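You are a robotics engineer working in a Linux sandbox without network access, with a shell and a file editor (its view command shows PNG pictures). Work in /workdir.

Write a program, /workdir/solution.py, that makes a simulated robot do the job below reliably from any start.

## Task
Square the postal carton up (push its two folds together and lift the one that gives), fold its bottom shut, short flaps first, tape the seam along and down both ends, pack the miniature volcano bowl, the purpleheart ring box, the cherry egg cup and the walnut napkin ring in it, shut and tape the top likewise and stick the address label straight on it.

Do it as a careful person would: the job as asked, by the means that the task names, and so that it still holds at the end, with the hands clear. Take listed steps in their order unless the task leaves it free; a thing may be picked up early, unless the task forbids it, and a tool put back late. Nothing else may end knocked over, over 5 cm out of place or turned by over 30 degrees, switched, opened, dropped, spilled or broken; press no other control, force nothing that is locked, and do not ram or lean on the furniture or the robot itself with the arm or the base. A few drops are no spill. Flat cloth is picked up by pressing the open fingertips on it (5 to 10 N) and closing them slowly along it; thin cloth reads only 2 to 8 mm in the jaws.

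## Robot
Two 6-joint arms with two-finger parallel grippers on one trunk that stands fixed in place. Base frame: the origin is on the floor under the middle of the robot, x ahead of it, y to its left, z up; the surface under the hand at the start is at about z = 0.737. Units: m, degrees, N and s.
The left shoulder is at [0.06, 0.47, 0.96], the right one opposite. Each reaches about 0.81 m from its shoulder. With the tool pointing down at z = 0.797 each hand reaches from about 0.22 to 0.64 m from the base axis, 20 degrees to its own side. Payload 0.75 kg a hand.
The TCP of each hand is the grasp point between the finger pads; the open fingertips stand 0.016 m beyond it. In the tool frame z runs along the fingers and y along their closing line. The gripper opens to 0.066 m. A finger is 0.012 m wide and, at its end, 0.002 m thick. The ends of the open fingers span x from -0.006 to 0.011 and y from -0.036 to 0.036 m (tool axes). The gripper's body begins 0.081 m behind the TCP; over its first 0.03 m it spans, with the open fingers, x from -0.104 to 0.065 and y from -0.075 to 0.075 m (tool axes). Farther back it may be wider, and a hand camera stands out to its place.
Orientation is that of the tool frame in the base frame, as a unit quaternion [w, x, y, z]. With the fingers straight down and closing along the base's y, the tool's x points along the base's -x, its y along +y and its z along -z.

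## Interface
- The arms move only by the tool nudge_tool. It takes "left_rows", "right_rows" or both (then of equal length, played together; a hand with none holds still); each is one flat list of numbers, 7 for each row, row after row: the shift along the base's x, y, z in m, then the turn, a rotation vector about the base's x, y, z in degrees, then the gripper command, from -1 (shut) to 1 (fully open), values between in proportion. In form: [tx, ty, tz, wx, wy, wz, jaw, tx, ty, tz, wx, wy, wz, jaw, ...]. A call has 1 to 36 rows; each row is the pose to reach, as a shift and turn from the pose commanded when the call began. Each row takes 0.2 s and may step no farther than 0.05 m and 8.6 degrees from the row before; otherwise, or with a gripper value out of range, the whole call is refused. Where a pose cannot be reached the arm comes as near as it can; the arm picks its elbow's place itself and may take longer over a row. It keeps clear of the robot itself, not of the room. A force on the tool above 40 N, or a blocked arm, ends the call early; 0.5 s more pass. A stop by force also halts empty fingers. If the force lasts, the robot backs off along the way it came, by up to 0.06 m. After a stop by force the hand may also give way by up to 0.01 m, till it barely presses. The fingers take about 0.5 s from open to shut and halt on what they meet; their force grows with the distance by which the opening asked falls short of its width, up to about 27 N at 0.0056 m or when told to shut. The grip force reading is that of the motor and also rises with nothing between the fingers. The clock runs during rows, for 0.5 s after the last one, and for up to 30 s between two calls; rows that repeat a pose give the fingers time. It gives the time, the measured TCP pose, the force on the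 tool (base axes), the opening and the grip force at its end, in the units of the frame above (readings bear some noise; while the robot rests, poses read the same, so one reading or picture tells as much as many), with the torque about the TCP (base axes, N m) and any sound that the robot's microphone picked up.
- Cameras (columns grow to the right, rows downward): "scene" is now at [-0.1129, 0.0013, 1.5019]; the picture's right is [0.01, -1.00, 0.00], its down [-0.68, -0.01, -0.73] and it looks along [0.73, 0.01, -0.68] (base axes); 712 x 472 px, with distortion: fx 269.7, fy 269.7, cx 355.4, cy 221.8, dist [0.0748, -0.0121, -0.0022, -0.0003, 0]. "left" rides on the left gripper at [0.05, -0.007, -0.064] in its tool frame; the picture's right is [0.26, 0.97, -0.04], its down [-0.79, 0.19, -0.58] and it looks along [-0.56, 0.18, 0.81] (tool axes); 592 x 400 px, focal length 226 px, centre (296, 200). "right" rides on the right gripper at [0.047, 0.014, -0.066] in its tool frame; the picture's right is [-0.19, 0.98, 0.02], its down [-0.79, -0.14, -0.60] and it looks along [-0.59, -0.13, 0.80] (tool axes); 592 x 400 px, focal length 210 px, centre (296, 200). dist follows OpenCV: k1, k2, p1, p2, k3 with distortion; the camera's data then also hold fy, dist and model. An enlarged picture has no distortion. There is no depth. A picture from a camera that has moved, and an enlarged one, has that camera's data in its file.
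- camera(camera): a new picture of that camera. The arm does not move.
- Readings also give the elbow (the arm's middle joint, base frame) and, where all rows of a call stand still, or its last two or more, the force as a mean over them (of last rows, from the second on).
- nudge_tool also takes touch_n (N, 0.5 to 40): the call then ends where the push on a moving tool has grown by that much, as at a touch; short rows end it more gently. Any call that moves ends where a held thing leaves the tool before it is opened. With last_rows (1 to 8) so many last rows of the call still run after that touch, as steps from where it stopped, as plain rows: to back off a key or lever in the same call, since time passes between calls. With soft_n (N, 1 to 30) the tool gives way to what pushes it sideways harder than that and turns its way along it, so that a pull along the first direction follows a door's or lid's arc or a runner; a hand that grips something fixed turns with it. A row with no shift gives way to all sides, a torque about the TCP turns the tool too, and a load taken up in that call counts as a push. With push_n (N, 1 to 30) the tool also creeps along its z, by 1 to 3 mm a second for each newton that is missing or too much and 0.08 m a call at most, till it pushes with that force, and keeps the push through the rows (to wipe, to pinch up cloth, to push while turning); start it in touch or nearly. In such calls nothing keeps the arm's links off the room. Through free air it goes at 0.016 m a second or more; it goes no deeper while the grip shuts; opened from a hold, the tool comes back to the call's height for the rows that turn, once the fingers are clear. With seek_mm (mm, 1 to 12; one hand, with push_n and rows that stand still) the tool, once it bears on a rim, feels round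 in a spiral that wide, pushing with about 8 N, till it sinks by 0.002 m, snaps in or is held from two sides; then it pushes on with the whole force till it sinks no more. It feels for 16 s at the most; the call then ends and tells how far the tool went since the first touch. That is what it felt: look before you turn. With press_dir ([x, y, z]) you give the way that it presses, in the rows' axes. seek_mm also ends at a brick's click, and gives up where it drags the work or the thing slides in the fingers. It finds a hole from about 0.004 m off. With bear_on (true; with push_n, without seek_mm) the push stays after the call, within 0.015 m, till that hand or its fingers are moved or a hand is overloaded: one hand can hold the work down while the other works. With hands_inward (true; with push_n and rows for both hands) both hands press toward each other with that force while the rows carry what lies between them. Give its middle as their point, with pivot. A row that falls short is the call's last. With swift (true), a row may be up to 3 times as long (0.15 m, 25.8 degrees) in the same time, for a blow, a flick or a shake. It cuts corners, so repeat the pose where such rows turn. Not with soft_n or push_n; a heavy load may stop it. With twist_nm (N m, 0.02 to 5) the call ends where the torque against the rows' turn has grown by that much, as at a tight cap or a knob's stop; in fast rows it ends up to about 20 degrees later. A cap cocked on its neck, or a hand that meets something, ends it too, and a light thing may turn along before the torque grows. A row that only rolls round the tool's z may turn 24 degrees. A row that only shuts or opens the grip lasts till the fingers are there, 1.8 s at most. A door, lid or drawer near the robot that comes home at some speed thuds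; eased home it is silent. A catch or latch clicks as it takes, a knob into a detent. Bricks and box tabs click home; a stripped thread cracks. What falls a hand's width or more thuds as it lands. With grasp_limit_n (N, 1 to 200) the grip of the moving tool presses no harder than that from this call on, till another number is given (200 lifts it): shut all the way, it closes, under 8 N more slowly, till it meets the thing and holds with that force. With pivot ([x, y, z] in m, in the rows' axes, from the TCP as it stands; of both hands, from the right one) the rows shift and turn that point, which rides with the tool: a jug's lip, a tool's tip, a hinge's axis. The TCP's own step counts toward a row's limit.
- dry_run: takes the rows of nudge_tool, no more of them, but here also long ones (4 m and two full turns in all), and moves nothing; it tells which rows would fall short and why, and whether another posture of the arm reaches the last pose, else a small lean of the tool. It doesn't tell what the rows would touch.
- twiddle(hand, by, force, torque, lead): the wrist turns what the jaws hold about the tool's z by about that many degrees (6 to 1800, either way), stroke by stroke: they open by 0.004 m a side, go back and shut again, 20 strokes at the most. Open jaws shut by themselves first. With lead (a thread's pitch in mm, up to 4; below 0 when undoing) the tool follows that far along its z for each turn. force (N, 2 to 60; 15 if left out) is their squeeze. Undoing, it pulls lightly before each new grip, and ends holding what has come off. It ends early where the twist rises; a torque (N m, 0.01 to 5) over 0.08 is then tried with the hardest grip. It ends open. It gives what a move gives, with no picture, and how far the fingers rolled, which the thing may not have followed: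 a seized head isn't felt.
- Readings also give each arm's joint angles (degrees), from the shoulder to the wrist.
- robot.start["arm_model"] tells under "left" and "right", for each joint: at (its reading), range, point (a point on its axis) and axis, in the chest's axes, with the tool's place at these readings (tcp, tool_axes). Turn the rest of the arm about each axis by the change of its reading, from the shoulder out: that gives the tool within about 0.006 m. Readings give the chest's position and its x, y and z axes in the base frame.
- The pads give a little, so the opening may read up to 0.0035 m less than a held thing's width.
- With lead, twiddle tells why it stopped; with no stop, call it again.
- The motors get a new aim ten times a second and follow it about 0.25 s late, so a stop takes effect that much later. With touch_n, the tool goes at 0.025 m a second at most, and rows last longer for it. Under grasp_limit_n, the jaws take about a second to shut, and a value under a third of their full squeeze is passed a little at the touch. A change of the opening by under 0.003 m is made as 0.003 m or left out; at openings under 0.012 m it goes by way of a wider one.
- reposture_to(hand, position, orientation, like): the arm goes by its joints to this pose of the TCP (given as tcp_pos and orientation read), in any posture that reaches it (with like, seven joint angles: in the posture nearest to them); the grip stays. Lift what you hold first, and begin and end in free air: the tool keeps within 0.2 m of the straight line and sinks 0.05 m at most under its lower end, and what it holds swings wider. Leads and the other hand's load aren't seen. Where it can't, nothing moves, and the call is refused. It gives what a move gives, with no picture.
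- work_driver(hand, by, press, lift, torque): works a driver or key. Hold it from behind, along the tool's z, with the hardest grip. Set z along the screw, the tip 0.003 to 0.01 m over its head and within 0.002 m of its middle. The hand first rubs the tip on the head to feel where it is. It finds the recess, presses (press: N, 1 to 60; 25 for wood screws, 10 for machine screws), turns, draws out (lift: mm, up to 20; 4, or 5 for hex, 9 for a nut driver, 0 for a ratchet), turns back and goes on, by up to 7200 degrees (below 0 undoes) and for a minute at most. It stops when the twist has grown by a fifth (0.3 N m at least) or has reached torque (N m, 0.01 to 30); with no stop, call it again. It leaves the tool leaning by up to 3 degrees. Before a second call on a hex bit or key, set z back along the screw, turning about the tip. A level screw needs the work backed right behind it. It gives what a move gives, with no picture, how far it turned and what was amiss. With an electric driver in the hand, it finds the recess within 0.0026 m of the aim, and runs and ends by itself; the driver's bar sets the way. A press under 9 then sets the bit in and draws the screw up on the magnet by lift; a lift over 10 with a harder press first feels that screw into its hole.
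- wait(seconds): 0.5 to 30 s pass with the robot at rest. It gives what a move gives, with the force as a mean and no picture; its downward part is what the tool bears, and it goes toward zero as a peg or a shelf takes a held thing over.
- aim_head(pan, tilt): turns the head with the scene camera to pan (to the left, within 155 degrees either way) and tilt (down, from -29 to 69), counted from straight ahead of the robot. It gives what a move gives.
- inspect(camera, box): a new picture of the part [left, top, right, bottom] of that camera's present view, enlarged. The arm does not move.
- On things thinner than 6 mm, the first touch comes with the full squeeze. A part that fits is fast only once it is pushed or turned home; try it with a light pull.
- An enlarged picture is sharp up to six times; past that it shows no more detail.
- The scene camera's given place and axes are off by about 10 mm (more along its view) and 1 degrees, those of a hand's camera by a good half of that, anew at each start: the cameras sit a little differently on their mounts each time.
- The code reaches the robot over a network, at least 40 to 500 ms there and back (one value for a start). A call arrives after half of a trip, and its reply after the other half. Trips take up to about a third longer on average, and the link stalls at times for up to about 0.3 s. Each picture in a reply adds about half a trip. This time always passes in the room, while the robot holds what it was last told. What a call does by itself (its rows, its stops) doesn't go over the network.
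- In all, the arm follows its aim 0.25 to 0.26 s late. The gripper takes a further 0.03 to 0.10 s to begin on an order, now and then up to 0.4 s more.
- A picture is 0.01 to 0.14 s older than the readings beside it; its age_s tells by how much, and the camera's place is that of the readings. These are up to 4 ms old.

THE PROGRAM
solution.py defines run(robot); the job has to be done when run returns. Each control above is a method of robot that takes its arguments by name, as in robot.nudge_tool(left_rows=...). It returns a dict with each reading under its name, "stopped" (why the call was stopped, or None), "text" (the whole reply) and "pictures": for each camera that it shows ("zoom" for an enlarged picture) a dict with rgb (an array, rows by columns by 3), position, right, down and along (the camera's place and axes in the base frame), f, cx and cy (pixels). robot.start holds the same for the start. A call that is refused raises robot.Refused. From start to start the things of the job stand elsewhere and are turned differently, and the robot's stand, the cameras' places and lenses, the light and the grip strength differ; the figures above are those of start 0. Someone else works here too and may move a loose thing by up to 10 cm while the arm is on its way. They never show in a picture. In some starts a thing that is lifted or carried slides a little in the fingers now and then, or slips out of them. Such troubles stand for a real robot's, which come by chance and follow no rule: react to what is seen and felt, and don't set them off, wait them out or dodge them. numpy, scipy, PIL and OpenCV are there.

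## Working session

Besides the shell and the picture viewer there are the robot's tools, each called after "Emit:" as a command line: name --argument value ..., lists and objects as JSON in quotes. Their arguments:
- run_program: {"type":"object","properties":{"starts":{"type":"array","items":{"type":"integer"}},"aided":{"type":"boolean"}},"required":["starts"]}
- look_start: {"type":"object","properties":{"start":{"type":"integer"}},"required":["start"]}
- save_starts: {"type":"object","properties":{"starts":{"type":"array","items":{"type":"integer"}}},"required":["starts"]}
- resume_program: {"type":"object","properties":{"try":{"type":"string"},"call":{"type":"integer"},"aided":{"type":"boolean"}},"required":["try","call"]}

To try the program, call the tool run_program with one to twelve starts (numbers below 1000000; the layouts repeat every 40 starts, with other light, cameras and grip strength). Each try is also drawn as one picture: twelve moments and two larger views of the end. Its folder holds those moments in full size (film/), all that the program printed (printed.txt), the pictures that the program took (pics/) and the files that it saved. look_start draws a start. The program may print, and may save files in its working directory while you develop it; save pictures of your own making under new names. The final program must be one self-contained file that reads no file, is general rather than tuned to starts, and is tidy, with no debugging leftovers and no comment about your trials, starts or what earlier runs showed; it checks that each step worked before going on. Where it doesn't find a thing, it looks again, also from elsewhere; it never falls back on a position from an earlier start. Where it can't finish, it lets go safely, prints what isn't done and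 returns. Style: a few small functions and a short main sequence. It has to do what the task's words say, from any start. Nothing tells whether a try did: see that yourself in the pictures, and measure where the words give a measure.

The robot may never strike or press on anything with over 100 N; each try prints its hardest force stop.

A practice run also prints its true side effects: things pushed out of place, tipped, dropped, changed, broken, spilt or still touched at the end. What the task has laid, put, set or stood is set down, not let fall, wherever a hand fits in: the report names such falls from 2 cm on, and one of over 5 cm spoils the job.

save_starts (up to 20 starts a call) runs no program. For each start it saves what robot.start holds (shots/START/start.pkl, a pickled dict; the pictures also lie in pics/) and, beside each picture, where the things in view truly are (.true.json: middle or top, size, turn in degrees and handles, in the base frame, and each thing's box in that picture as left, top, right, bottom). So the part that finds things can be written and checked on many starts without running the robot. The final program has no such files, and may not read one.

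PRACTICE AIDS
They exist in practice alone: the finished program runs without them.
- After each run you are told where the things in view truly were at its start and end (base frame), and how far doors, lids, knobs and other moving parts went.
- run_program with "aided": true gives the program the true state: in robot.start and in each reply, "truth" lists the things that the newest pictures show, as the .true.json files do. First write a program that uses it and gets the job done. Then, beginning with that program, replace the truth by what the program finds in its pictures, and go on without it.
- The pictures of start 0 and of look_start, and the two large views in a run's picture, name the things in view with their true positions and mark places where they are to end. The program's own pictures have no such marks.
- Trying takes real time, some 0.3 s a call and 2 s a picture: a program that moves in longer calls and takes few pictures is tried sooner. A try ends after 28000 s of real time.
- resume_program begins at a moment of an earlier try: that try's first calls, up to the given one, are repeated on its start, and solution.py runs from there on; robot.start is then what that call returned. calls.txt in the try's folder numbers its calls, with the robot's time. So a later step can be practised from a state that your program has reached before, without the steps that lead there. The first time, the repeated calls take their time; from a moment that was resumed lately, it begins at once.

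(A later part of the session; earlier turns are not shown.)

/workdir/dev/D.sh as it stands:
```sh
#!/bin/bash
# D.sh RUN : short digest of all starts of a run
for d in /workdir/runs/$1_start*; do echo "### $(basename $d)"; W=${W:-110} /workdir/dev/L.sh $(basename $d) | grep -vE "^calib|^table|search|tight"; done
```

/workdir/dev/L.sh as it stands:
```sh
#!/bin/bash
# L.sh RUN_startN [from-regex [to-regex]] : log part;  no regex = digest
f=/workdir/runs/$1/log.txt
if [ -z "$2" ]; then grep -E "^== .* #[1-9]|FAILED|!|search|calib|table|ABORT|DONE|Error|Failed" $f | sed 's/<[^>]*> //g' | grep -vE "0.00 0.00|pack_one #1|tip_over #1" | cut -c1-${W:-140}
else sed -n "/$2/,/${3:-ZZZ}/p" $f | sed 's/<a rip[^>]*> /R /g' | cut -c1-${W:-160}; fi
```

Emit:
run_program --starts '[260,261,262,263,266,268,269,279,286,293,295,311]' --aided true

```text
start 260: the program ran to its end; ended at 1356 s after 774 calls; force stops 0; side effects: none; picture: runs/118_start260/film.png
truly, at the start (base frame, m): postal carton middle [0.506, -0.145, 0.749], turned -101.0 degrees; miniature volcano bowl middle [0.309, 0.111, 0.757], turned -73.0 degrees; postal carton inside top [0.462, -0.137, 0.825], turned -101.0 degrees; purpleheart ring box middle [0.318, 0.002, 0.766], turned -163.0 degrees; cherry egg cup middle [0.415, 0.145, 0.769], turned 6.0 degrees; walnut napkin ring middle [0.43, 0.06, 0.763], turned 46.0 degrees; address label middle [0.584, 0.055, 0.822], turned -90.0 degrees; jaw screw middle [0.352, 0.215, 0.781], turned -167.0 degrees; jaw screw middle [0.397, 0.226, 0.781], turned -167.0 degrees; jaw screw middle [0.441, 0.236, 0.781], turned -167.0 degrees; red hex key middle [0.539, 0.259, 0.804], turned -77.0 degrees; screw rack middle [0.441, 0.236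, 0.765], turned -77.0 degrees; jaw screw middle [0.486, 0.247, 0.781], turned -167.0 degrees; label feeder middle [0.61, 0.055, 0.784], turned -90.0 degrees; postal carton front bottom flap middle [0.419, -0.128, 0.749], turned to 0.0 degrees (shut 90.0, open 0.0); postal carton left bottom flap middle [0.428, -0.1, 0.755], turned to 0.0 degrees (shut 90.0, open 0.0)
truly, at the end (base frame, m): postal carton middle [0.428, -0.015, 0.799], turned -17.0 degrees; miniature volcano bowl middle [0.37, -0.043, 0.765], turned -68.0 degrees; postal carton inside top [0.406, -0.089, 0.755], turned -17.0 degrees; cherry egg cup middle [0.389, -0.112, 0.774], turned 147.0 degrees; walnut napkin ring middle [0.45, -0.146, 0.77], turned -55.0 degrees; address label middle [0.413, -0.068, 0.852], turned -107.0 degrees; dovetail jaw middle [0.412, 0.394, 0.76], turned -41.0 degrees; dovetail jaw middle [0.364, 0.593, 0.76], turned 98.0 degrees; jaw screw middle [0.352, 0.215, 0.781], turned -167.0 degrees; jaw screw middle [0.397, 0.226, 0.781], turned -167.0 degrees; jaw screw middle [0.441, 0.236, 0.781], turned -167.0 degrees; red hex key middle [0.539, 0.259, 0.804], turned -77.0 degrees; red tape gun middle [0.486, -0.501, 0.776], turned 31.0 degrees; dovetail jaw middle [0.492, 0.593, 0.76], turned 124.0 degrees; jaw screw middle [0.486, 0.247, 0.781], turned -167.0 degrees; screw rack middle [0.441, 0.236, 0.765], turned -77.0 degrees
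truly, parts that move: postal carton front bottom flap turns from 90 (shut) to 0 (open) degrees: 0 at the start, -0.5 to 90.5 on the way, 90 at the end; postal carton left bottom flap turns from 90 (shut) to 0 (open) degrees: 0 at the start, 0 to 155.9 on the way, 89.7 at the end; postal carton left wall turns from 90 (shut) to 0 (open) degrees: 2 at the start, 2 to 135 on the way, 88.6 at the end; postal carton left top flap turns from 90 (shut) to 0 (open) degrees: 0 at the start, 0 to 152.1 on the way, 90 at the end; postal carton front top flap turns from 90 (shut) to 0 (open) degrees: 0 at the start, -34.4 to 90.3 on the way, 90.3 at the end; postal carton back bottom flap turns from 90 (shut) to 0 (open) degrees: 0 at the start, -7.7 to 90.5 on the way, 90 at the end; postal carton back wall turns from 90 (shut) to 0 (open) degrees: 178 at the start, 45 to 178 on the way, 91.4 at the end; postal carton right bottom flap turns from 90 (shut) to 0 (open) degrees: -0 at the start, -0 to 152.6 on the way, 89.9 at the end

start 261: the program ran to its end; ended at 1336 s after 754 calls; force stops 0; side effects: none; picture: runs/118_start261/film.png
truly, at the start (base frame, m): postal carton middle [0.476, -0.102, 0.748], turned -108.0 degrees; miniature volcano bowl middle [0.426, 0.099, 0.757], turned -28.0 degrees; postal carton inside top [0.433, -0.088, 0.824], turned -108.0 degrees; purpleheart ring box middle [0.46, 0.173, 0.765], turned 175.0 degrees; cherry egg cup middle [0.355, 0.101, 0.766], turned 122.0 degrees; walnut napkin ring middle [0.495, 0.107, 0.762], turned -97.0 degrees; address label middle [0.614, 0.147, 0.821], turned -106.0 degrees; jaw screw middle [0.414, 0.252, 0.78], turned -152.0 degrees; jaw screw middle [0.454, 0.273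, 0.78], turned -152.0 degrees; jaw screw middle [0.495, 0.294, 0.78], turned -152.0 degrees; screw rack middle [0.495, 0.294, 0.764], turned -62.0 degrees; jaw screw middle [0.536, 0.316, 0.78], turned -152.0 degrees; postal carton back bottom flap middle [0.345, -0.216, 0.757], turned to 0.0 degrees (shut 90.0, open 0.0); red hex key middle [0.584, 0.341, 0.803], turned -62.0 degrees; postal carton front bottom flap middle [0.391, -0.074, 0.748], turned to 0.0 degrees (shut 90.0, open 0.0); postal carton left bottom flap middle [0.405, -0.047, 0.754], turned to 0.0 degrees (shut 90.0, open 0.0)
truly, at the end (base frame, m): postal carton middle [0.43, -0.018, 0.798], turned -17.0 degrees; miniature volcano bowl middle [0.372, -0.046, 0.764], turned 112.0 degrees; postal carton inside top [0.407, -0.092, 0.754], turned -17.0 degrees; purpleheart ring box middle [0.432, -0.064, 0.77], turned 157.0 degrees; cherry egg cup middle [0.391, -0.116, 0.769], turned -100.0 degrees; walnut napkin ring middle [0.449, -0.143, 0.769], turned 129.0 degrees; address label middle [0.414, -0.063, 0.851], turned -107.0 degrees; dovetail jaw middle [0.41, 0.517, 0.759], turned 5.0 degrees; dovetail jaw middle [0.331, 0.588, 0.759], turned 99.0 degrees; jaw screw middle [0.412, 0.254, 0.78], turned -153.0 degrees; jaw screw middle [0.453, 0.275, 0.78], turned -153.0 degrees; jaw screw middle [0.494, 0.296, 0.78], turned -153.0 degrees; red tape gun middle [0.461, -0.449, 0.775], turned -16.0 degrees; red hex key middle [0.583, 0.341, 0.803], turned -63.0 degrees; screw rack middle [0.494, 0.296, 0.764], turned -63.0 degrees; jaw screw middle [0.535, 0.316, 0.78], turned -153.0 degrees
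truly, parts that move: postal carton back bottom flap turns from 90 (shut) to 0 (open) degrees: 0 at the start, -6 to 90.5 on the way, 90 at the end; postal carton front bottom flap turns from 90 (shut) to 0 (open) degrees: 0 at the start, 0 to 90.4 on the way, 90 at the end; postal carton left bottom flap turns from 90 (shut) to 0 (open) degrees: 0 at the start, 0 to 155.5 on the way, 89.7 at the end; postal carton left wall turns from 90 (shut) to 0 (open) degrees: 2 at the start, 2 to 99 on the way, 89.1 at the end; postal carton left top flap turns from 90 (shut) to 0 (open) degrees: 0 at the start, 0 to 151 on the way, 90 at the end; postal carton front top flap turns from 90 (shut) to 0 (open) degrees: 0 at the start, -40.3 to 90.3 on the way, 90.3 at the end; postal carton back wall turns from 90 (shut) to 0 (open) degrees: 178 at the start, 45 to 178 on the way, 90.9 at the end; postal carton back top flap turns from 90 (shut) to 0 (open) degrees: 0 at the start, -46.5 to 90.3 on the way, 90.2 at the end

start 262: the program ran to its end; ended at 210 s after 131 calls; force stops 0; side effects: none; picture: runs/118_start262/film.png
truly, at the start (base frame, m): postal carton middle [0.429, -0.083, 0.741], turned -89.0 degrees; miniature volcano bowl middle [0.277, 0.134, 0.75], turned 84.0 degrees; postal carton inside top [0.384, -0.084, 0.818], turned -89.0 degrees; purpleheart ring box middle [0.455, 0.045, 0.76], turned -100.0 degrees; cherry egg cup middle [0.456, 0.194, 0.758], turned 30.0 degrees; walnut napkin ring middle [0.323, 0.064, 0.755], turned -55.0 degrees; address label middle [0.544, 0.12, 0.814], turned -89.0 degrees; postal carton front bottom flap middle [0.34, -0.085, 0.741], turned to 0.0 degrees (shut 90.0, open 0.0);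 postal carton left bottom flap middle [0.343, -0.055, 0.747], turned to 0.0 degrees (shut 90.0, open 0.0); postal carton back bottom flap middle [0.344, -0.235, 0.75], turned to 0.0 degrees (shut 90.0, open 0.0); postal carton left wall middle [0.428, -0.053, 0.747], turned to 2.0 degrees (shut 90.0, open 0.0); postal carton back wall middle [0.433, -0.233, 0.75], turned to 178.0 degrees (shut 90.0, open 0.0); jaw screw middle [0.371, 0.305, 0.773], turned -179.0 degrees; jaw screw middle [0.417, 0.305, 0.773], turned -179.0 degrees; jaw screw middle [0.463, 0.306, 0.773], turned -179.0 degrees; red hex key middle [0.563, 0.308, 0.796], turned -89.0 degrees
truly, at the end (base frame, m): miniature volcano bowl middle [0.277, 0.134, 0.75], turned 84.0 degrees; postal carton inside top [0.384, -0.084, 0.818], turned -89.0 degrees; purpleheart ring box middle [0.455, 0.045, 0.76], turned -100.0 degrees; cherry egg cup middle [0.456, 0.194, 0.758], turned 30.0 degrees; walnut napkin ring middle [0.323, 0.064, 0.755], turned -55.0 degrees; address label middle [0.544, 0.12, 0.814], turned -89.0 degrees; dovetail jaw middle [0.32, 0.463, 0.753], turned 50.0 degrees; jaw screw middle [0.371, 0.305, 0.773], turned -179.0 degrees; jaw screw middle [0.417, 0.305, 0.773], turned -179.0 degrees; jaw screw middle [0.463, 0.306, 0.773], turned -179.0 degrees; dovetail jaw middle [0.303, 0.654, 0.753], turned 34.0 degrees; red hex key middle [0.563, 0.308, 0.796], turned -89.0 degrees; dovetail jaw middle [0.451, 0.591, 0.753], turned 139.0 degrees; screw rack middle [0.463, 0.306, 0.758], turned -89.0 degrees; jaw screw middle [0.509, 0.307, 0.773], turned -179.0 degrees; red tape gun middle [0.449, -0.435, 0.768], turned 39.0 degrees
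truly, parts that move: postal carton front bottom flap turns from 90 (shut) to 0 (open) degrees: 0 at the start, 0 to 0 on the way, -0 at the end; postal carton left bottom flap turns from 90 (shut) to 0 (open) degrees: 0 at the start, 0 to 0.4 on the way, 0.4 at the end; postal carton back bottom flap turns from 90 (shut) to 0 (open) degrees: 0 at the start, 0 to 0 on the way, 0 at the end; postal carton left wall turns from 90 (shut) to 0 (open) degrees: 2 at the start, 2 to 2 on the way, 2 at the end; postal carton back wall turns from 90 (shut) to 0 (open) degrees: 178 at the start, 178 to 178 on the way, 178 at the end; postal carton left top flap turns from 90 (shut) to 0 (open) degrees: 0 at the start, 0 to 0 on the way, 0 at the end; postal carton front top flap turns from 90 (shut) to 0 (open) degrees: 0 at the start, 0 to 0 on the way, 0 at the end; postal carton back top flap turns from 90 (shut) to 0 (open) degrees: 0 at the start, 0 to 0 on the way, 0 at the end

start 263: the program ran to its end; ended at 1408 s after 704 calls; force stops 0; side effects: none; picture: runs/118_start263/film.png
truly, at the start (base frame, m): miniature volcano bowl middle [0.308, 0.203, 0.757], turned 6.0 degrees; postal carton inside top [0.42, -0.084, 0.825], turned -92.0 degrees; purpleheart ring box middle [0.367, 0.11, 0.767], turned -79.0 degrees; cherry egg cup middle [0.395, 0.185, 0.767], turned 90.0 degrees; walnut napkin ring middle [0.436, 0.105, 0.762], turned -62.0 degrees; address label middle [0.56, 0.132, 0.821], turned -82.0 degrees; postal carton left bottom flap middle [0.381, -0.053, 0.754], turned to 0.0 degrees (shut 90.0, open 0.0); postal carton front bottom flap middle [0.376, -0.083, 0.748], turned to 0.0 degrees (shut 90.0, open 0.0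); jaw screw middle [0.37, 0.334, 0.78], turned 167.0 degrees; postal carton back bottom flap middle [0.37, -0.232, 0.757], turned to 0.0 degrees (shut 90.0, open 0.0); jaw screw middle [0.414, 0.323, 0.78], turned 167.0 degrees; postal carton left wall middle [0.466, -0.056, 0.754], turned to 2.0 degrees (shut 90.0, open 0.0); jaw screw middle [0.459, 0.313, 0.78], turned 167.0 degrees; red hex key middle [0.557, 0.29, 0.803], turned -103.0 degrees; screw rack middle [0.459, 0.313, 0.765], turned -103.0 degrees; postal carton back wall middle [0.458, -0.236, 0.757], turned to 178.0 degrees (shut 90.0, open 0.0)
truly, at the end (base frame, m): postal carton middle [0.423, -0.024, 0.799], turned -18.0 degrees; miniature volcano bowl middle [0.364, -0.049, 0.764], turned 110.0 degrees; postal carton inside top [0.4, -0.097, 0.754], turned -18.0 degrees; purpleheart ring box middle [0.427, -0.072, 0.773], turned -79.0 degrees; cherry egg cup middle [0.385, -0.12, 0.772], turned -130.0 degrees; walnut napkin ring middle [0.44, -0.148, 0.769], turned -146.0 degrees; address label middle [0.409, -0.073, 0.851], turned -105.0 degrees; jaw screw middle [0.37, 0.334, 0.78], turned 167.0 degrees; dovetail jaw middle [0.395, 0.516, 0.76], turned -32.0 degrees; jaw screw middle [0.414, 0.323, 0.78], turned 167.0 degrees; dovetail jaw middle [0.356, 0.636, 0.76], turned 125.0 degrees; screw rack middle [0.459, 0.313, 0.765], turned -103.0 degrees; red hex key middle [0.557, 0.29, 0.803], turned -103.0 degrees; dovetail jaw middle [0.484, 0.589, 0.76], turned 119.0 degrees; red tape gun middle [0.529, -0.449, 0.775], turned -4.0 degrees; postal carton back top flap middle [0.391, -0.135, 0.849], turned to 90.2 degrees (shut 90.0, open 0.0)
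truly, parts that move: postal carton left bottom flap turns from 90 (shut) to 0 (open) degrees: 0 at the start, 0 to 153.2 on the way, 89.7 at the end; postal carton front bottom flap turns from 90 (shut) to 0 (open) degrees: 0 at the start, -0.6 to 90.5 on the way, 90 at the end; postal carton back bottom flap turns from 90 (shut) to 0 (open) degrees: 0 at the start, -9.6 to 90.5 on the way, 90 at the end; postal carton left wall turns from 90 (shut) to 0 (open) degrees: 2 at the start, 2 to 135 on the way, 88.8 at the end; postal carton back wall turns from 90 (shut) to 0 (open) degrees: 178 at the start, 45 to 178 on the way, 91.2 at the end; postal carton left top flap turns from 90 (shut) to 0 (open) degrees: 0 at the start, 0 to 149.7 on the way, 90 at the end; postal carton front top flap turns from 90 (shut) to 0 (open) degrees: 0 at the start, -40.3 to 90.3 on the way, 90.3 at the end; postal carton back top flap turns from 90 (shut) to 0 (open) degrees: 0 at the start, -46.2 to 90.3 on the way, 90.2 at the end

start 266: the program ran to its end; ended at 1277 s after 718 calls; force stops 0; side effects: none; picture: runs/118_start266/film.png
truly, at the start (base frame, m): postal carton middle [0.372, -0.2, 0.743], turned -97.0 degrees; miniature volcano bowl middle [0.455, -0.019, 0.752], turned 62.0 degrees; postal carton inside top [0.328, -0.194, 0.82], turned -97.0 degrees; purpleheart ring box middle [0.402, 0.1, 0.762], turned -109.0 degrees; cherry egg cup middle [0.306, 0.032, 0.762], turned -10.0 degrees; walnut napkin ring middle [0.34, 0.105, 0.757], turned -75.0 degrees; address label middle [0.58, 0.0, 0.816], turned -122.0 degrees; jaw screw middle [0.409, 0.218, 0.775], turned 155.0 degrees; jaw screw middle [0.45, 0.199, 0.775],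 turned 155.0 degrees; jaw screw middle [0.492, 0.179, 0.775], turned 155.0 degrees; postal carton back wall middle [0.353, -0.348, 0.752], turned to 178.0 degrees (shut 90.0, open 0.0); red hex key middle [0.583, 0.137, 0.798], turned -115.0 degrees; screw rack middle [0.492, 0.179, 0.76], turned -115.0 degrees; jaw screw middle [0.534, 0.16, 0.775], turned 155.0 degrees; postal carton back bottom flap middle [0.265, -0.337, 0.752], turned to 0.0 degrees (shut 90.0, open 0.0); postal carton back top flap middle [0.441, -0.36, 0.752], turned to 0.0 degrees (shut 90.0, open 0.0)
truly, at the end (base frame, m): postal carton middle [0.428, -0.028, 0.794], turned -18.0 degrees; miniature volcano bowl middle [0.37, -0.058, 0.759], turned 110.0 degrees; postal carton inside top [0.405, -0.101, 0.749], turned -18.0 degrees; purpleheart ring box middle [0.428, -0.076, 0.767], turned -100.0 degrees; cherry egg cup middle [0.389, -0.118, 0.765], turned 129.0 degrees; walnut napkin ring middle [0.445, -0.154, 0.764], turned 145.0 degrees; address label middle [0.416, -0.077, 0.846], turned -108.0 degrees; dovetail jaw middle [0.367, 0.469, 0.755], turned 22.0 degrees; dovetail jaw middle [0.358, 0.35, 0.755], turned -10.0 degrees; dovetail jaw middle [0.492, 0.559, 0.755], turned 140.0 degrees; jaw screw middle [0.409, 0.218, 0.775], turned 155.0 degrees; red tape gun middle [0.458, -0.546, 0.77], turned 31.0 degrees; dovetail jaw middle [0.553, 0.515, 0.755], turned 72.0 degrees; jaw screw middle [0.45, 0.199, 0.775], turned 155.0 degrees; postal carton back top flap middle [0.395, -0.139, 0.844], turned to 90.2 degrees (shut 90.0, open 0.0); postal carton back wall middle [0.384, -0.175, 0.794], turned to 91.0 degrees (shut 90.0, open 0.0)
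truly, parts that move: postal carton back wall turns from 90 (shut) to 0 (open) degrees: 178 at the start, 45 to 178 on the way, 91 at the end; postal carton back bottom flap turns from 90 (shut) to 0 (open) degrees: 0 at the start, -8 to 90.5 on the way, 90 at the end; postal carton back top flap turns from 90 (shut) to 0 (open) degrees: 0 at the start, -43.6 to 90.3 on the way, 90.2 at the end; postal carton left top flap turns from 90 (shut) to 0 (open) degrees: 0 at the start, 0 to 152.4 on the way, 90.1 at the end; postal carton left wall turns from 90 (shut) to 0 (open) degrees: 2 at the start, 2 to 135 on the way, 89 at the end; postal carton front top flap turns from 90 (shut) to 0 (open) degrees: 0 at the start, -36.6 to 90.3 on the way, 90.3 at the end; postal carton left bottom flap turns from 90 (shut) to 0 (open) degrees: 0 at the start, 0 to 155 on the way, 89.7 at the end; postal carton front bottom flap turns from 90 (shut) to 0 (open) degrees: 0 at the start, -1.4 to 90.5 on the way, 90 at the end

start 268: the program ran to its end; ended at 1371 s after 711 calls; force stops 0; side effects: none; picture: runs/118_start268/film.png
truly, at the start (base frame, m): postal carton middle [0.38, -0.021, 0.742], turned -87.0 degrees; miniature volcano bowl middle [0.284, 0.175, 0.75], turned 37.0 degrees; postal carton inside top [0.335, -0.023, 0.819], turned -87.0 degrees; purpleheart ring box middle [0.649, 0.098, 0.76], turned 5.0 degrees; cherry egg cup middle [0.365, 0.213, 0.762], turned 164.0 degrees; walnut napkin ring middle [0.398, 0.282, 0.755], turned -82.0 degrees; address label middle [0.563, 0.238, 0.815], turned -112.0 degrees; red hex key middle [0.524, 0.385, 0.797], turned -92.0 degrees; jaw screw middle [0.378, 0.39, 0.774], turned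 178.0 degrees; jaw screw middle [0.424, 0.389, 0.774], turned 178.0 degrees; jaw screw middle [0.332, 0.392, 0.774], turned 178.0 degrees; jaw screw middle [0.47, 0.387, 0.774], turned 178.0 degrees; postal carton left bottom flap middle [0.293, 0.005, 0.748], turned to 0.0 degrees (shut 90.0, open 0.0); screw rack middle [0.424, 0.389, 0.759], turned -92.0 degrees; postal carton front bottom flap middle [0.291, -0.025, 0.742], turned to 0.0 degrees (shut 90.0, open 0.0); postal carton left wall middle [0.378, 0.009, 0.748], turned to 2.0 degrees (shut 90.0, open 0.0)
truly, at the end (base frame, m): postal carton middle [0.428, -0.021, 0.793], turned -17.0 degrees; postal carton inside top [0.405, -0.094, 0.748], turned -17.0 degrees; cherry egg cup middle [0.381, -0.12, 0.767], turned -50.0 degrees; walnut napkin ring middle [0.447, -0.148, 0.763], turned 139.0 degrees; address label middle [0.414, -0.068, 0.845], turned -107.0 degrees; jaw screw middle [0.332, 0.392, 0.774], turned 178.0 degrees; jaw screw middle [0.378, 0.39, 0.774], turned 178.0 degrees; jaw screw middle [0.424, 0.389, 0.774], turned 178.0 degrees; red hex key middle [0.524, 0.385, 0.797], turned -92.0 degrees; screw rack middle [0.424, 0.389, 0.759], turned -92.0 degrees; jaw screw middle [0.47, 0.387, 0.774], turned 178.0 degrees; dovetail jaw middle [0.309, 0.592, 0.754], turned 10.0 degrees; red tape gun middle [0.479, -0.37, 0.769], turned 38.0 degrees; dovetail jaw middle [0.456, 0.666, 0.754], turned 86.0 degrees; duster middle [0.421, -0.659, 0.757], its own corners [[0.467, -0.632, 0.741], [0.507, -0.712, 0.759], [0.31, -0.713, 0.741], [0.4, -0.568, 0.741]], 31% lying open; dovetail jaw middle [0.388, 0.744, 0.754], turned 102.0 degrees
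truly, parts that move: postal carton left bottom flap turns from 90 (shut) to 0 (open) degrees: 0 at the start, 0 to 154.4 on the way, 89.7 at the end; postal carton front bottom flap turns from 90 (shut) to 0 (open) degrees: 0 at the start, 0 to 90.5 on the way, 90 at the end; postal carton left wall turns from 90 (shut) to 0 (open) degrees: 2 at the start, 2 to 135 on the way, 88.3 at the end; postal carton left top flap turns from 90 (shut) to 0 (open) degrees: 0 at the start, 0 to 151.7 on the way, 90 at the end; postal carton front top flap turns from 90 (shut) to 0 (open) degrees: 0 at the start, -39.9 to 90.3 on the way, 90.3 at the end; postal carton back top flap turns from 90 (shut) to 0 (open) degrees: 0 at the start, -45.4 to 90.3 on the way, 90.2 at the end; postal carton back wall turns from 90 (shut) to 0 (open) degrees: 178 at the start, 45 to 178 on the way, 91.7 at the end; postal carton back bottom flap turns from 90 (shut) to 0 (open) degrees: 0 at the start, -11.7 to 90.5 on the way, 90 at the end

start 269: the program ran to its end; ended at 1656 s after 851 calls; force stops 0; side effects: none; picture: runs/118_start269/film.png
truly, at the start (base frame, m): postal carton middle [0.378, -0.197, 0.737], turned -66.0 degrees; miniature volcano bowl middle [0.305, 0.05, 0.745], turned 159.0 degrees; postal carton inside top [0.337, -0.215, 0.814], turned -66.0 degrees; purpleheart ring box middle [0.302, -0.039, 0.756], turned 15.0 degrees; cherry egg cup middle [0.426, 0.004, 0.757], turned 81.0 degrees; walnut napkin ring middle [0.446, 0.082, 0.752], turned -117.0 degrees; address label middle [0.554, 0.014, 0.81], turned -98.0 degrees; postal carton back wall middle [0.438, -0.334, 0.746], turned to 178.0 degrees (shut 90.0, open 0.0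); postal carton back top flap middle [0.519, -0.299, 0.746], turned to 0.0 degrees (shut 90.0, open 0.0); postal carton back bottom flap middle [0.356, -0.37, 0.746], turned to 0.0 degrees (shut 90.0, open 0.0); jaw screw middle [0.374, 0.173, 0.769], turned -172.0 degrees; postal carton front top flap middle [0.459, -0.161, 0.737], turned to 0.0 degrees (shut 90.0, open 0.0); postal carton left wall middle [0.366, -0.169, 0.744], turned to 2.0 degrees (shut 90.0, open 0.0); jaw screw middle [0.42, 0.18, 0.769], turned -172.0 degrees; postal carton left top flap middle [0.444, -0.135, 0.744], turned to 0.0 degrees (shut 90.0, open 0.0); postal carton front bottom flap middle [0.297, -0.232, 0.737], turned to 0.0 degrees (shut 90.0, open 0.0)
truly, at the end (base frame, m): postal carton middle [0.433, -0.036, 0.788], turned -24.0 degrees; miniature volcano bowl middle [0.371, -0.059, 0.752], turned -90.0 degrees; postal carton inside top [0.402, -0.106, 0.743], turned -24.0 degrees; purpleheart ring box middle [0.429, -0.079, 0.762], turned 52.0 degrees; cherry egg cup middle [0.379, -0.127, 0.762], turned -119.0 degrees; walnut napkin ring middle [0.434, -0.165, 0.759], turned 89.0 degrees; address label middle [0.412, -0.083, 0.84], turned -111.0 degrees; dovetail jaw middle [0.383, 0.531, 0.749], turned 133.0 degrees; dovetail jaw middle [0.391, 0.357, 0.749], turned 24.0 degrees; dovetail jaw middle [0.482, 0.441, 0.749], turned 113.0 degrees; red tape gun middle [0.477, -0.551, 0.764], turned 47.0 degrees; jaw screw middle [0.374, 0.173, 0.769], turned -172.0 degrees; jaw screw middle [0.42, 0.18, 0.769], turned -172.0 degrees; jaw screw middle [0.465, 0.187, 0.769], turned -172.0 degrees; red hex key middle [0.564, 0.201, 0.792], turned -82.0 degrees; postal carton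 back top flap middle [0.388, -0.142, 0.838], turned to 90.2 degrees (shut 90.0, open 0.0)
truly, parts that move: postal carton back wall turns from 90 (shut) to 0 (open) degrees: 178 at the start, 45 to 178 on the way, 90.7 at the end; postal carton back top flap turns from 90 (shut) to 0 (open) degrees: 0 at the start, -47.1 to 90.3 on the way, 90.2 at the end; postal carton back bottom flap turns from 90 (shut) to 0 (open) degrees: 0 at the start, -12.1 to 90.4 on the way, 90 at the end; postal carton front top flap turns from 90 (shut) to 0 (open) degrees: 0 at the start, -36.4 to 90.3 on the way, 90.3 at the end; postal carton left wall turns from 90 (shut) to 0 (open) degrees: 2 at the start, 2 to 135 on the way, 89.3 at the end; postal carton left top flap turns from 90 (shut) to 0 (open) degrees: 0 at the start, 0 to 152.3 on the way, 90 at the end; postal carton front bottom flap turns from 90 (shut) to 0 (open) degrees: 0 at the start, -1.4 to 90.4 on the way, 90 at the end; postal carton left bottom flap turns from 90 (shut) to 0 (open) degrees: 0 at the start, 0 to 154.2 on the way, 89.7 at the end

start 279: the program ran to its end; ended at 1715 s after 790 calls; force stops 0; side effects: none; picture: runs/118_start279/film.png
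truly, at the start (base frame, m): postal carton middle [0.347, -0.133, 0.732], turned -59.0 degrees; miniature volcano bowl middle [0.34, 0.139, 0.741], turned -136.0 degrees; postal carton inside top [0.308, -0.156, 0.809], turned -59.0 degrees; purpleheart ring box middle [0.458, 0.109, 0.752], turned -95.0 degrees; cherry egg cup middle [0.298, 0.045, 0.749], turned -16.0 degrees; walnut napkin ring middle [0.477, 0.014, 0.747], turned -4.0 degrees; address label middle [0.57, 0.066, 0.806], turned -71.0 degrees; red hex key middle [0.538, 0.182, 0.787], turned -133.0 degrees; jaw screw middle [0.464, 0.25, 0.764], turned 137.0 degrees; jaw screw middle [0.498, 0.218, 0.764], turned 137.0 degrees; jaw screw middle [0.431, 0.281, 0.764], turned 137.0 degrees; postal carton left top flap middle [0.405, -0.064, 0.739], turned to 0.0 degrees (shut 90.0, open 0.0); screw rack middle [0.464, 0.25, 0.749], turned -133.0 degrees; postal carton back bottom flap middle [0.347, -0.308, 0.741], turned to 0.0 degrees (shut 90.0, open 0.0); jaw screw middle [0.397, 0.312, 0.764], turned 137.0 degrees; postal carton back wall middle [0.423, -0.262, 0.741], turned to 178.0 degrees (shut 90.0, open 0.0)
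truly, at the end (base frame, m): postal carton middle [0.428, -0.027, 0.783], turned -18.0 degrees; miniature volcano bowl middle [0.368, -0.059, 0.749], turned -82.0 degrees; postal carton inside top [0.403, -0.099, 0.738], turned -18.0 degrees; purpleheart ring box middle [0.427, -0.074, 0.757], turned -113.0 degrees; cherry egg cup middle [0.386, -0.118, 0.753], turned 149.0 degrees; walnut napkin ring middle [0.446, -0.15, 0.754], turned -149.0 degrees; address label middle [0.439, -0.083, 0.835], turned -109.0 degrees; dovetail jaw middle [0.367, 0.428, 0.744], turned -56.0 degrees; jaw screw middle [0.397, 0.312, 0.764], turned 137.0 degrees; dovetail jaw middle [0.39, 0.527, 0.744], turned 54.0 degrees; jaw screw middle [0.431, 0.281, 0.764], turned 137.0 degrees; jaw screw middle [0.464, 0.25, 0.764], turned 137.0 degrees; red tape gun middle [0.441, -0.488, 0.759], turned -28.0 degrees; screw rack middle [0.464, 0.25, 0.749], turned -133.0 degrees; dovetail jaw middle [0.482, 0.631, 0.744], turned 91.0 degrees; jaw screw middle [0.498, 0.218, 0.764], turned 137.0 degrees
truly, parts that move: postal carton left top flap turns from 90 (shut) to 0 (open) degrees: 0 at the start, 0 to 151.9 on the way, 90 at the end; postal carton back bottom flap turns from 90 (shut) to 0 (open) degrees: 0 at the start, -15.1 to 90.5 on the way, 90 at the end; postal carton back wall turns from 90 (shut) to 0 (open) degrees: 178 at the start, 45 to 178 on the way, 91 at the end; postal carton front top flap turns from 90 (shut) to 0 (open) degrees: 0 at the start, -39.5 to 90.3 on the way, 90.3 at the end; postal carton left wall turns from 90 (shut) to 0 (open) degrees: 2 at the start, 2 to 135 on the way, 89 at the end; postal carton back top flap turns from 90 (shut) to 0 (open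) degrees: 0 at the start, -44.4 to 90.3 on the way, 90.1 at the end; postal carton left bottom flap turns from 90 (shut) to 0 (open) degrees: 0 at the start, 0 to 153.3 on the way, 89.7 at the end; postal carton front bottom flap turns from 90 (shut) to 0 (open) degrees: 0 at the start, -1 to 90.5 on the way, 90 at the end

start 286: the program ran to its end; ended at 1869 s after 1069 calls; force stops 0; side effects: none; picture: runs/118_start286/film.png
truly, at the start (base frame, m): postal carton middle [0.479, -0.125, 0.744], turned -95.0 degrees; miniature volcano bowl middle [0.376, 0.147, 0.752], turned 165.0 degrees; postal carton inside top [0.435, -0.122, 0.821], turned -95.0 degrees; purpleheart ring box middle [0.394, 0.031, 0.762], turned 65.0 degrees; cherry egg cup middle [0.481, 0.004, 0.761], turned -99.0 degrees; walnut napkin ring middle [0.478, 0.109, 0.759], turned -178.0 degrees; address label middle [0.615, 0.064, 0.817], turned -95.0 degrees; postal carton back bottom flap middle [0.378, -0.267, 0.753], turned to 0.0 degrees (shut 90.0, open 0.0); postal carton front bottom flap middle [0.39, -0.118, 0.744], turned to 0.0 degrees (shut 90.0, open 0.0); postal carton left bottom flap middle [0.397, -0.088, 0.75], turned to 0.0 degrees (shut 90.0, open 0.0); postal carton back wall middle [0.467, -0.275, 0.753], turned to 178.0 degrees (shut 90.0, open 0.0); postal carton left wall middle [0.481, -0.095, 0.75], turned to 2.0 degrees (shut 90.0, open 0.0); postal carton back top flap middle [0.555, -0.282, 0.753], turned to 0.0 degrees (shut 90.0, open 0.0); postal carton front top flap middle [0.568, -0.132, 0.744], turned to 0.0 degrees (shut 90.0, open 0.0); postal carton left top flap middle [0.566, -0.102, 0.75], turned to 0.0 degrees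 (shut 90.0, open 0.0); red tape gun middle [0.477, -0.479, 0.771], turned 37.0 degrees
truly, at the end (base frame, m): postal carton middle [0.44, 0.013, 0.794], turned -30.0 degrees; miniature volcano bowl middle [0.383, -0.007, 0.759], turned -90.0 degrees; postal carton inside top [0.401, -0.053, 0.75], turned -30.0 degrees; purpleheart ring box middle [0.432, -0.037, 0.768], turned 27.0 degrees; cherry egg cup middle [0.388, -0.067, 0.765], turned 41.0 degrees; walnut napkin ring middle [0.432, -0.101, 0.767], turned 32.0 degrees; address label middle [0.615, 0.064, 0.817], turned -95.0 degrees; dovetail jaw middle [0.401, 0.435, 0.756], turned -32.0 degrees; dovetail jaw middle [0.44, 0.519, 0.756], turned 114.0 degrees; red tape gun middle [0.473, -0.483, 0.771], turned 39.0 degrees; screw rack middle [0.558, 0.278, 0.761], turned -84.0 degrees
truly, parts that move: postal carton back bottom flap turns from 90 (shut) to 0 (open) degrees: 0 at the start, -6.9 to 90.4 on the way, 89.8 at the end; postal carton front bottom flap turns from 90 (shut) to 0 (open) degrees: 0 at the start, -1.4 to 90.4 on the way, 89.8 at the end; postal carton left bottom flap turns from 90 (shut) to 0 (open) degrees: 0 at the start, 0 to 150.9 on the way, 89.7 at the end; postal carton back wall turns from 90 (shut) to 0 (open) degrees: 178 at the start, 45 to 178 on the way, 91.5 at the end; postal carton left wall turns from 90 (shut) to 0 (open) degrees: 2 at the start, 2 to 135 on the way, 88.5 at the end; postal carton back top flap turns from 90 (shut) to 0 (open) degrees: 0 at the start, -47.9 to 69.2 on the way, 29.9 at the end; postal carton front top flap turns from 90 (shut) to 0 (open) degrees: 0 at the start, -32 to 90.3 on the way, 53.2 at the end; postal carton left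 top flap turns from 90 (shut) to 0 (open) degrees: 0 at the start, -0.3 to 155.4 on the way, 90 at the end

start 293: the program ran to its end; ended at 1759 s after 926 calls; force stops 1, the hardest at 40 N; side effects: none; picture: runs/118_start293/film.png
truly, at the start (base frame, m): postal carton middle [0.37, -0.13, 0.74], turned -94.0 degrees; miniature volcano bowl middle [0.264, 0.101, 0.748], turned -169.0 degrees; postal carton inside top [0.325, -0.127, 0.816], turned -94.0 degrees; purpleheart ring box middle [0.643, -0.097, 0.757], turned 65.0 degrees; cherry egg cup middle [0.391, 0.122, 0.759], turned 98.0 degrees; walnut napkin ring middle [0.344, 0.066, 0.754], turned 83.0 degrees; address label middle [0.522, 0.084, 0.813], turned -81.0 degrees; jaw screw middle [0.366, 0.217, 0.772], turned -169.0 degrees; postal carton back wall middle [0.36, -0.279, 0.749], turned to 178.0 degrees (shut 90.0, open 0.0); postal carton left wall middle [0.372, -0.099, 0.746], turned to 2.0 degrees (shut 90.0, open 0.0); jaw screw middle [0.411, 0.225, 0.772], turned -169.0 degrees; postal carton back top flap middle [0.449, -0.285, 0.749], turned to 0.0 degrees (shut 90.0, open 0.0); postal carton back bottom flap middle [0.271, -0.273, 0.749], turned to 0.0 degrees (shut 90.0, open 0.0); postal carton front top flap middle [0.458, -0.135, 0.74], turned to 0.0 degrees (shut 90.0, open 0.0); postal carton left top flap middle [0.456, -0.105, 0.746], turned to 0.0 degrees (shut 90.0, open 0.0); postal carton front bottom flap middle [0.281, -0.124, 0.74], turned to 0.0 degrees (shut 90.0, open 0.0)
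truly, at the end (base frame, m): postal carton middle [0.405, -0.065, 0.79], turned -19.0 degrees; miniature volcano bowl middle [0.355, -0.081, 0.755], turned -76.0 degrees; postal carton inside top [0.38, -0.138, 0.746], turned -19.0 degrees; cherry egg cup middle [0.356, -0.18, 0.762], turned -150.0 degrees; walnut napkin ring middle [0.415, -0.192, 0.761], turned -100.0 degrees; address label middle [0.391, -0.112, 0.844], turned -109.0 degrees; dovetail jaw middle [0.274, 0.473, 0.751], turned 9.0 degrees; dovetail jaw middle [0.302, 0.6, 0.751], turned 52.0 degrees; dovetail jaw middle [0.457, 0.549, 0.751], turned 81.0 degrees; jaw screw middle [0.366, 0.217, 0.772], turned -169.0 degrees; jaw screw middle [0.411, 0.225, 0.772], turned -169.0 degrees; jaw screw middle [0.457, 0.234, 0.772], turned -169.0 degrees; red tape gun middle [0.489, -0.474, 0.767], turned -40.0 degrees; red hex key middle [0.555, 0.252, 0.795], turned -79.0 degrees; screw rack middle [0.457, 0.234, 0.756], turned -79.0 degrees; postal carton back top flap middle [0.369, -0.175, 0.841], turned to 90.2 degrees (shut 90.0, open 0.0)
truly, parts that move: postal carton back wall turns from 90 (shut) to 0 (open) degrees: 178 at the start, 45 to 178 on the way, 90.7 at the end; postal carton left wall turns from 90 (shut) to 0 (open) degrees: 2 at the start, 2 to 135 on the way, 89.3 at the end; postal carton back top flap turns from 90 (shut) to 0 (open) degrees: 0 at the start, -50.5 to 90.4 on the way, 90.2 at the end; postal carton back bottom flap turns from 90 (shut) to 0 (open) degrees: 0 at the start, -11.1 to 90.5 on the way, 90 at the end; postal carton front top flap turns from 90 (shut) to 0 (open) degrees: 0 at the start, -21.5 to 90.4 on the way, 89.9 at the end; postal carton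 left top flap turns from 90 (shut) to 0 (open) degrees: 0 at the start, 0 to 154.2 on the way, 92.2 at the end; postal carton front bottom flap turns from 90 (shut) to 0 (open) degrees: 0 at the start, 0 to 90.5 on the way, 90 at the end; postal carton left bottom flap turns from 90 (shut) to 0 (open) degrees: 0 at the start, 0 to 153.1 on the way, 89.7 at the end

start 295: the program ran to its end; ended at 1923 s after 877 calls; force stops 0; side effects: none; picture: runs/118_start295/film.png
truly, at the start (base frame, m): postal carton middle [0.386, -0.164, 0.743], turned 5.0 degrees; miniature volcano bowl middle [0.399, 0.034, 0.752], turned 169.0 degrees; postal carton inside top [0.39, -0.208, 0.82], turned 5.0 degrees; purpleheart ring box middle [0.372, 0.153, 0.762], turned 170.0 degrees; cherry egg cup middle [0.311, 0.005, 0.762], turned 22.0 degrees; walnut napkin ring middle [0.308, 0.147, 0.757], turned 29.0 degrees; address label middle [0.5, 0.074, 0.817], turned -90.0 degrees; red tape gun middle [0.456, -0.38, 0.77], turned -22.0 degrees; postal carton front bottom flap middle [0.393, -0.252, 0.743], turned to 0.0 degrees (shut 90.0, open 0.0); postal carton left bottom flap middle [0.363, -0.251, 0.75], turned to 0.0 degrees (shut 90.0, open 0.0); postal carton back bottom flap middle [0.543, -0.24, 0.752], turned to 0.0 degrees (shut 90.0, open 0.0); red hex key middle [0.516, 0.214, 0.798], turned -117.0 degrees; postal carton left wall middle [0.356, -0.166, 0.75], turned to 2.0 degrees (shut 90.0, open 0.0); postal carton back wall middle [0.536, -0.152, 0.752], turned to 178.0 degrees (shut 90.0, open 0.0); label feeder middle [0.526, 0.074, 0.779], turned -90.0 degrees; jaw screw middle [0.385, 0.279, 0.775], turned 153.0 degrees
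truly, at the end (base frame, m): postal carton middle [0.431, -0.029, 0.794], turned -17.0 degrees; miniature volcano bowl middle [0.37, -0.054, 0.759], turned -69.0 degrees; postal carton inside top [0.409, -0.103, 0.749], turned -17.0 degrees; purpleheart ring box middle [0.439, -0.072, 0.767], turned 145.0 degrees; cherry egg cup middle [0.392, -0.127, 0.767], turned 80.0 degrees; walnut napkin ring middle [0.449, -0.157, 0.764], turned -122.0 degrees; address label middle [0.419, -0.077, 0.846], turned -105.0 degrees; jaw screw middle [0.344, 0.3, 0.775], turned 153.0 degrees; dovetail jaw middle [0.385, 0.523, 0.755], turned -42.0 degrees; jaw screw middle [0.385, 0.279, 0.775], turned 153.0 degrees; red tape gun middle [0.421, -0.416, 0.77], turned -23.0 degrees; dovetail jaw middle [0.383, 0.654, 0.755], turned 84.0 degrees; screw rack middle [0.426, 0.258, 0.76], turned -117.0 degrees; red hex key middle [0.516, 0.214, 0.798], turned -117.0 degrees; dovetail jaw middle [0.533, 0.602, 0.755], turned 72.0 degrees; postal carton back top flap middle [0.401, -0.141, 0.844], turned to 90.2 degrees (shut 90.0, open 0.0)
truly, parts that move: postal carton front bottom flap turns from 90 (shut) to 0 (open) degrees: 0 at the start, -1.4 to 90.5 on the way, 90 at the end; postal carton left bottom flap turns from 90 (shut) to 0 (open) degrees: 0 at the start, 0 to 153.8 on the way, 89.7 at the end; postal carton back bottom flap turns from 90 (shut) to 0 (open) degrees: 0 at the start, -9.4 to 90.5 on the way, 90 at the end; postal carton left wall turns from 90 (shut) to 0 (open) degrees: 2 at the start, 2 to 135 on the way, 88.5 at the end; postal carton back wall turns from 90 (shut) to 0 (open) degrees: 178 at the start, 45 to 178 on the way, 91.5 at the end; postal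 carton left top flap turns from 90 (shut) to 0 (open) degrees: 0 at the start, -1.3 to 149.6 on the way, 90 at the end; postal carton front top flap turns from 90 (shut) to 0 (open) degrees: 0 at the start, -37.4 to 90.3 on the way, 90.3 at the end; postal carton back top flap turns from 90 (shut) to 0 (open) degrees: 0 at the start, -43.7 to 90.3 on the way, 90.2 at the end

start 311: the program ran to its end; ended at 1717 s after 859 calls; force stops 4, the hardest at 44 N; side effects: none; picture: runs/118_start311/film.png
truly, at the start (base frame, m): postal carton middle [0.377, -0.206, 0.735], turned -94.0 degrees; miniature volcano bowl middle [0.301, 0.038, 0.744], turned -71.0 degrees; postal carton inside top [0.332, -0.203, 0.811], turned -94.0 degrees; purpleheart ring box middle [0.28, -0.045, 0.753], turned -91.0 degrees; cherry egg cup middle [0.411, 0.037, 0.752], turned -131.0 degrees; walnut napkin ring middle [0.345, -0.028, 0.748], turned -82.0 degrees; address label middle [0.512, -0.016, 0.808], turned -94.0 degrees; postal carton back wall middle [0.366, -0.356, 0.744], turned to 178.0 degrees (shut 90.0, open 0.0); postal carton back top flap middle [0.454, -0.362, 0.744], turned to 0.0 degrees (shut 90.0, open 0.0); red tape gun middle [0.376, -0.565, 0.762], turned 20.0 degrees; postal carton back bottom flap middle [0.277, -0.349, 0.744], turned to 0.0 degrees (shut 90.0, open 0.0); screw rack middle [0.461, 0.146, 0.751], turned -80.0 degrees; red hex key middle [0.559, 0.164, 0.79], turned -80.0 degrees; postal carton left bottom flap middle [0.295, -0.17, 0.741], turned to 0.0 degrees (shut 90.0, open 0.0); label feeder middle [0.538, -0.018, 0.77], turned -94.0 degrees; postal carton front top flap middle [0.466, -0.213,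 0.735], turned to 0.0 degrees (shut 90.0, open 0.0)
truly, at the end (base frame, m): postal carton middle [0.4, -0.069, 0.785], turned -19.0 degrees; miniature volcano bowl middle [0.363, -0.1, 0.75], turned -66.0 degrees; postal carton inside top [0.374, -0.142, 0.741], turned -19.0 degrees; purpleheart ring box middle [0.393, -0.12, 0.759], turned -61.0 degrees; cherry egg cup middle [0.352, -0.166, 0.755], turned -1.0 degrees; walnut napkin ring middle [0.409, -0.191, 0.756], turned 64.0 degrees; address label middle [0.382, -0.118, 0.838], turned -108.0 degrees; dovetail jaw middle [0.323, 0.475, 0.746], turned 87.0 degrees; dovetail jaw middle [0.367, 0.42, 0.746], turned -13.0 degrees; dovetail jaw middle [0.454, 0.52, 0.746], turned 110.0 degrees; red tape gun middle [0.364, -0.562, 0.762], turned 19.0 degrees; dovetail jaw middle [0.556, 0.459, 0.746], turned 57.0 degrees; postal carton back top flap middle [0.36, -0.178, 0.836], turned to 90.2 degrees (shut 90.0, open 0.0); postal carton right top flap middle [0.438, -0.164, 0.832], turned to 89.9 degrees (shut 90.0, open 0.0); postal carton back wall middle [0.348, -0.214, 0.785], turned to 89.8 degrees (shut 90.0, open 0.0); red hex key middle [0.559, 0.164, 0.79], turned -80.0 degrees
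truly, parts that move: postal carton back wall turns from 90 (shut) to 0 (open) degrees: 178 at the start, 45 to 178 on the way, 89.8 at the end; postal carton back top flap turns from 90 (shut) to 0 (open) degrees: 0 at the start, -45.2 to 90.5 on the way, 90.2 at the end; postal carton back bottom flap turns from 90 (shut) to 0 (open) degrees: 0 at the start, -10.8 to 90.5 on the way, 90 at the end; postal carton left bottom flap turns from 90 (shut) to 0 (open) degrees: 0 at the start, 0 to 155 on the way, 89.7 at the end; postal carton front top flap turns from 90 (shut) to 0 (open) degrees: 0 at the start, -39.4 to 90.4 on the way, 90 at the end; postal carton left top flap turns from 90 (shut) to 0 (open) degrees: 0 at the start, 0 to 152.8 on the way, 92.4 at the end; postal carton left wall turns from 90 (shut) to 0 (open) degrees: 2 at the start, 2 to 135 on the way, 90.2 at the end; postal carton front bottom flap turns from 90 (shut) to 0 (open) degrees: 0 at the start, -1.4 to 90.5 on the way, 90 at the end
```

```bash
cd /workdir; dev/D.sh 118 2>&1 | cut -c1-150 | head -90
```

```text
### 118_start260
  385 FAILED the volcano bowl was moved @943: 416 -40 799 yaw -15 tilt 90 a -1 tb-24
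== 7 pack_one #2 call 418 t 733 cpu 84
DONE
### 118_start261
  194 FAILED the carton did not open @1112: 387 -86 748 yaw -94 tilt 0 a 2  | l 3 -3 4 F 4 -6 -0 g 65 | r -1 1
== 0 square_up #1 call 202 t 317 cpu 35
DONE
### 118_start262
ABORT , (0, 0, 0))).place
    raise Failed(f"the {name} was not found")
<run_path>.Failed: the napkin ring was not found
### 118_start263
  174 FAILED the carton did not open @1112: 372 -137 748 yaw -92 tilt 0 a 2  | l 5 -0 1 F 4 -7 -2 g 66 | r 1 2
== 0 square_up #1 call 182 t 320 cpu 35
DONE
### 118_start266
  160 FAILED the fingers came down on the volcano bowl @1107: 372 -200 743 yaw -97 tilt 0 a 2  | l -4 -2 -3 F 
== 0 square_up #1 call 168 t 260 cpu 33
  !! limit 221 left -3 sing 58 52 73 0 27 29 82 -34 n_code:88/square_up:1112/push_folds:1034
  !! limit 223 left -2 sing 58 52 61 0 52 35 58 -3 n_code:88/square_up:1112/push_folds:1037
  224 FAILED the carton did not open @1112: 376 -175 743 yaw -93 tilt 0 a 2  | l 3 -4 9 F 6 -9 1 g 65 | r 1 0 
== 0 square_up #2 call 232 t 365 cpu 47
DONE
### 118_start268
DONE
### 118_start269
  209 FAILED the ring box was moved @1107: 360 -174 737 yaw -84 tilt 0 a 2 
== 0 square_up #1 call 217 t 379 cpu 47
  ! 640 stopped in row 10 (right hand): the held thing left the tool
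  642 FAILED a thing slipped from the hand @1540: 442 -19 788 yaw -19 tilt 90 a 89 bb90 bf90 bl90 tb86 tf77 tl
  !! resync left -2 -20 44
== 13 tape #1 call 654 t 1276 cpu 130
  !! centre box 20 32 -19 0
  !! fallen gun 556 -310 738 0 0 100
  !! limit 672 right -99 sing 82 19 47 0 25 -2 109 31 203/_run_code:88/tape:1538/take_gun:1363
  ! 672 right hand out of reach, approached as far as the arm can: row 7 (row 7: the arm is stretched; short b
  675 FAILED a move was cut short @1538: 431 -48 788 yaw -21 tilt 90 a 89 tb53 tf52 tr88 | r 4 -1 -11 F 2 0 -3
  !! limit 676 right -99 sing 99 18 37 0 20 -0 111 31 _run_code:88/let_go:1682/lift_clear:1674
== 13 tape #2 call 694 t 1375 cpu 156
DONE
### 118_start279
  ! 279 stopped in row 27 (left hand): the held thing left the tool
DONE
### 118_start286
  ! 182 stopped in row 5 (left hand): the held thing left the tool
  184 FAILED a thing slipped from the hand @1107: 381 -123 744 yaw -95 tilt 0 a 2  | l 0 -1 0 F 3 -3 -1 g 0
== 0 square_up #1 call 192 t 310 cpu 40
  234 FAILED the carton did not open @1112: 376 -120 748 yaw -95 tilt 2 a 2  | l 1 -2 2 F 6 -8 -3 g 66 | r 2 1
== 0 square_up #2 call 242 t 382 cpu 48
  653 FAILED the volcano bowl is not in the hand @939: 430 -46 794 yaw -22 tilt 90 a 88 bb90 bf90 bl90 br90 tf
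== 10 pack_one #2 call 661 t 1104 cpu 125
  !! centre box 37 35 -19 0
== 13 tape #1 call 858 t 1425 cpu 162
  873 FAILED the long flaps did not stay down @1539: 459 -25 794 yaw -28 tilt 90 a 88 bb90 bl90 tb30 tf88 tl92
  !! limit 874 right 0 sing 99 4 6 0 49 -1 126 1 _run_code:88/let_go:1682/lift_clear:1674
== 13 tape #2 call 894 t 1497 cpu 166
  !! centre box 30 46 -28 -30
  917 FAILED the long flaps did not stay down @1539: 443 -35 794 yaw -28 tilt 90 a 88 bb90 bl90 tb30 tf90 tl95
  !! limit 918 right 0 sing 99 4 7 0 49 -1 126 1 _run_code:88/let_go:1682/lift_clear:1674
== 13 tape #3 call 937 t 1590 cpu 174
  952 FAILED the long flaps did not stay down @1539: 460 -9 795 yaw -35 tilt 90 a 88 bb90 bl90 tb30 tf90 tl95 
  !! limit 953 right 0 sing 99 4 6 0 49 -1 126 0 _run_code:88/let_go:1682/lift_clear:1674
== 13 tape #4 call 973 t 1661 cpu 179
  !! centre box 22 63 -34 -30
  1000 FAILED the long flaps did not stay down @1539: 425 -29 794 yaw -24 tilt 90 a 88 bb90 bl90 tb30 tf88 tl9
  !! limit 1001 right 0 sing 99 4 6 0 49 -1 126 1 _run_code:88/let_go:1682/lift_clear:1674
== 13 tape #5 call 1021 t 1776 cpu 191
  1041 0.67 e -3 -0 0 box -1 -12 -16 TRUE -136 -28 9   1042 FAILED the tape gun or the box gave way @1541: 435
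ABORT Traceback (most recent call last):
    raise Failed(reason)
<run_path>.Failed: the tape gun or the box gave way
### 118_start293
  !! limit 193 right 0 sing 36 68 51 0 58 -7 36 -175 07/make_room:1098/shift_item:886/put:842
  !! limit 194 right 1 sing 31 68 55 0 59 -8 31 -174 07/make_room:1098/shift_item:886/put:843
  !! limit 198 right 0 sing 29 68 51 0 58 -7 36 -175 07/make_room:1098/shift_item:886/put:848
  ! 205 stopped in row 17 (right hand): the force on the tool passed its limit at 40 N (the readings are from 
  208 FAILED a move was cut short @1110: 389 -88 740 yaw -87 tilt 0 a 2  | l 2 0 1 F 1 -1 -1 g 20 | r 0 -0 0 F
== 0 square_up #1 call 216 t 372 cpu 37
  ! 407 stopped in row 19 (right hand): the held thing left the tool
  409 FAILED a thing slipped from the hand @1553: 415 -13 864 yaw 167 tilt 90 a 88 bb90 bf90 bl92 br92 | l 1 1
  !! centre box -8 39 -14 0
  !! limit 446 left 0 sing 79 32 70 0 39 93 79 1 run_code:88/tip_over:1262/carry_box:1228
  !! limit 447 left -1 sing 77 33 71 0 36 93 77 2 run_code:88/tip_over:1262/carry_box:1229
  ! 447 left hand out of reach, approached as far as the arm can: row 2 (row 2: joint 2 at its end (1 is at th
  450 FAILED a move was cut short @1262: 420 -58 846 yaw -110 tilt 88 a 88 bb90 bf90 bl92 tb-10 tl17 | l -0 -0
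  !! limit 452 left 0 sing 78 32 70 0 38 93 78 1 ule_as_main:203/_run_code:88/let_go:1691
== 5 tip_over #2 call 458 t 859 cpu 85
  !! limit 461 left -1 sing 79 33 71 0 37 92 79 2 run_code:88/tip_over:1262/carry_box:1228
  !! limit 462 left -2 sing 77 34 72 0 35 93 77 3 run_code:88/tip_over:1262/carry_box:1229
```

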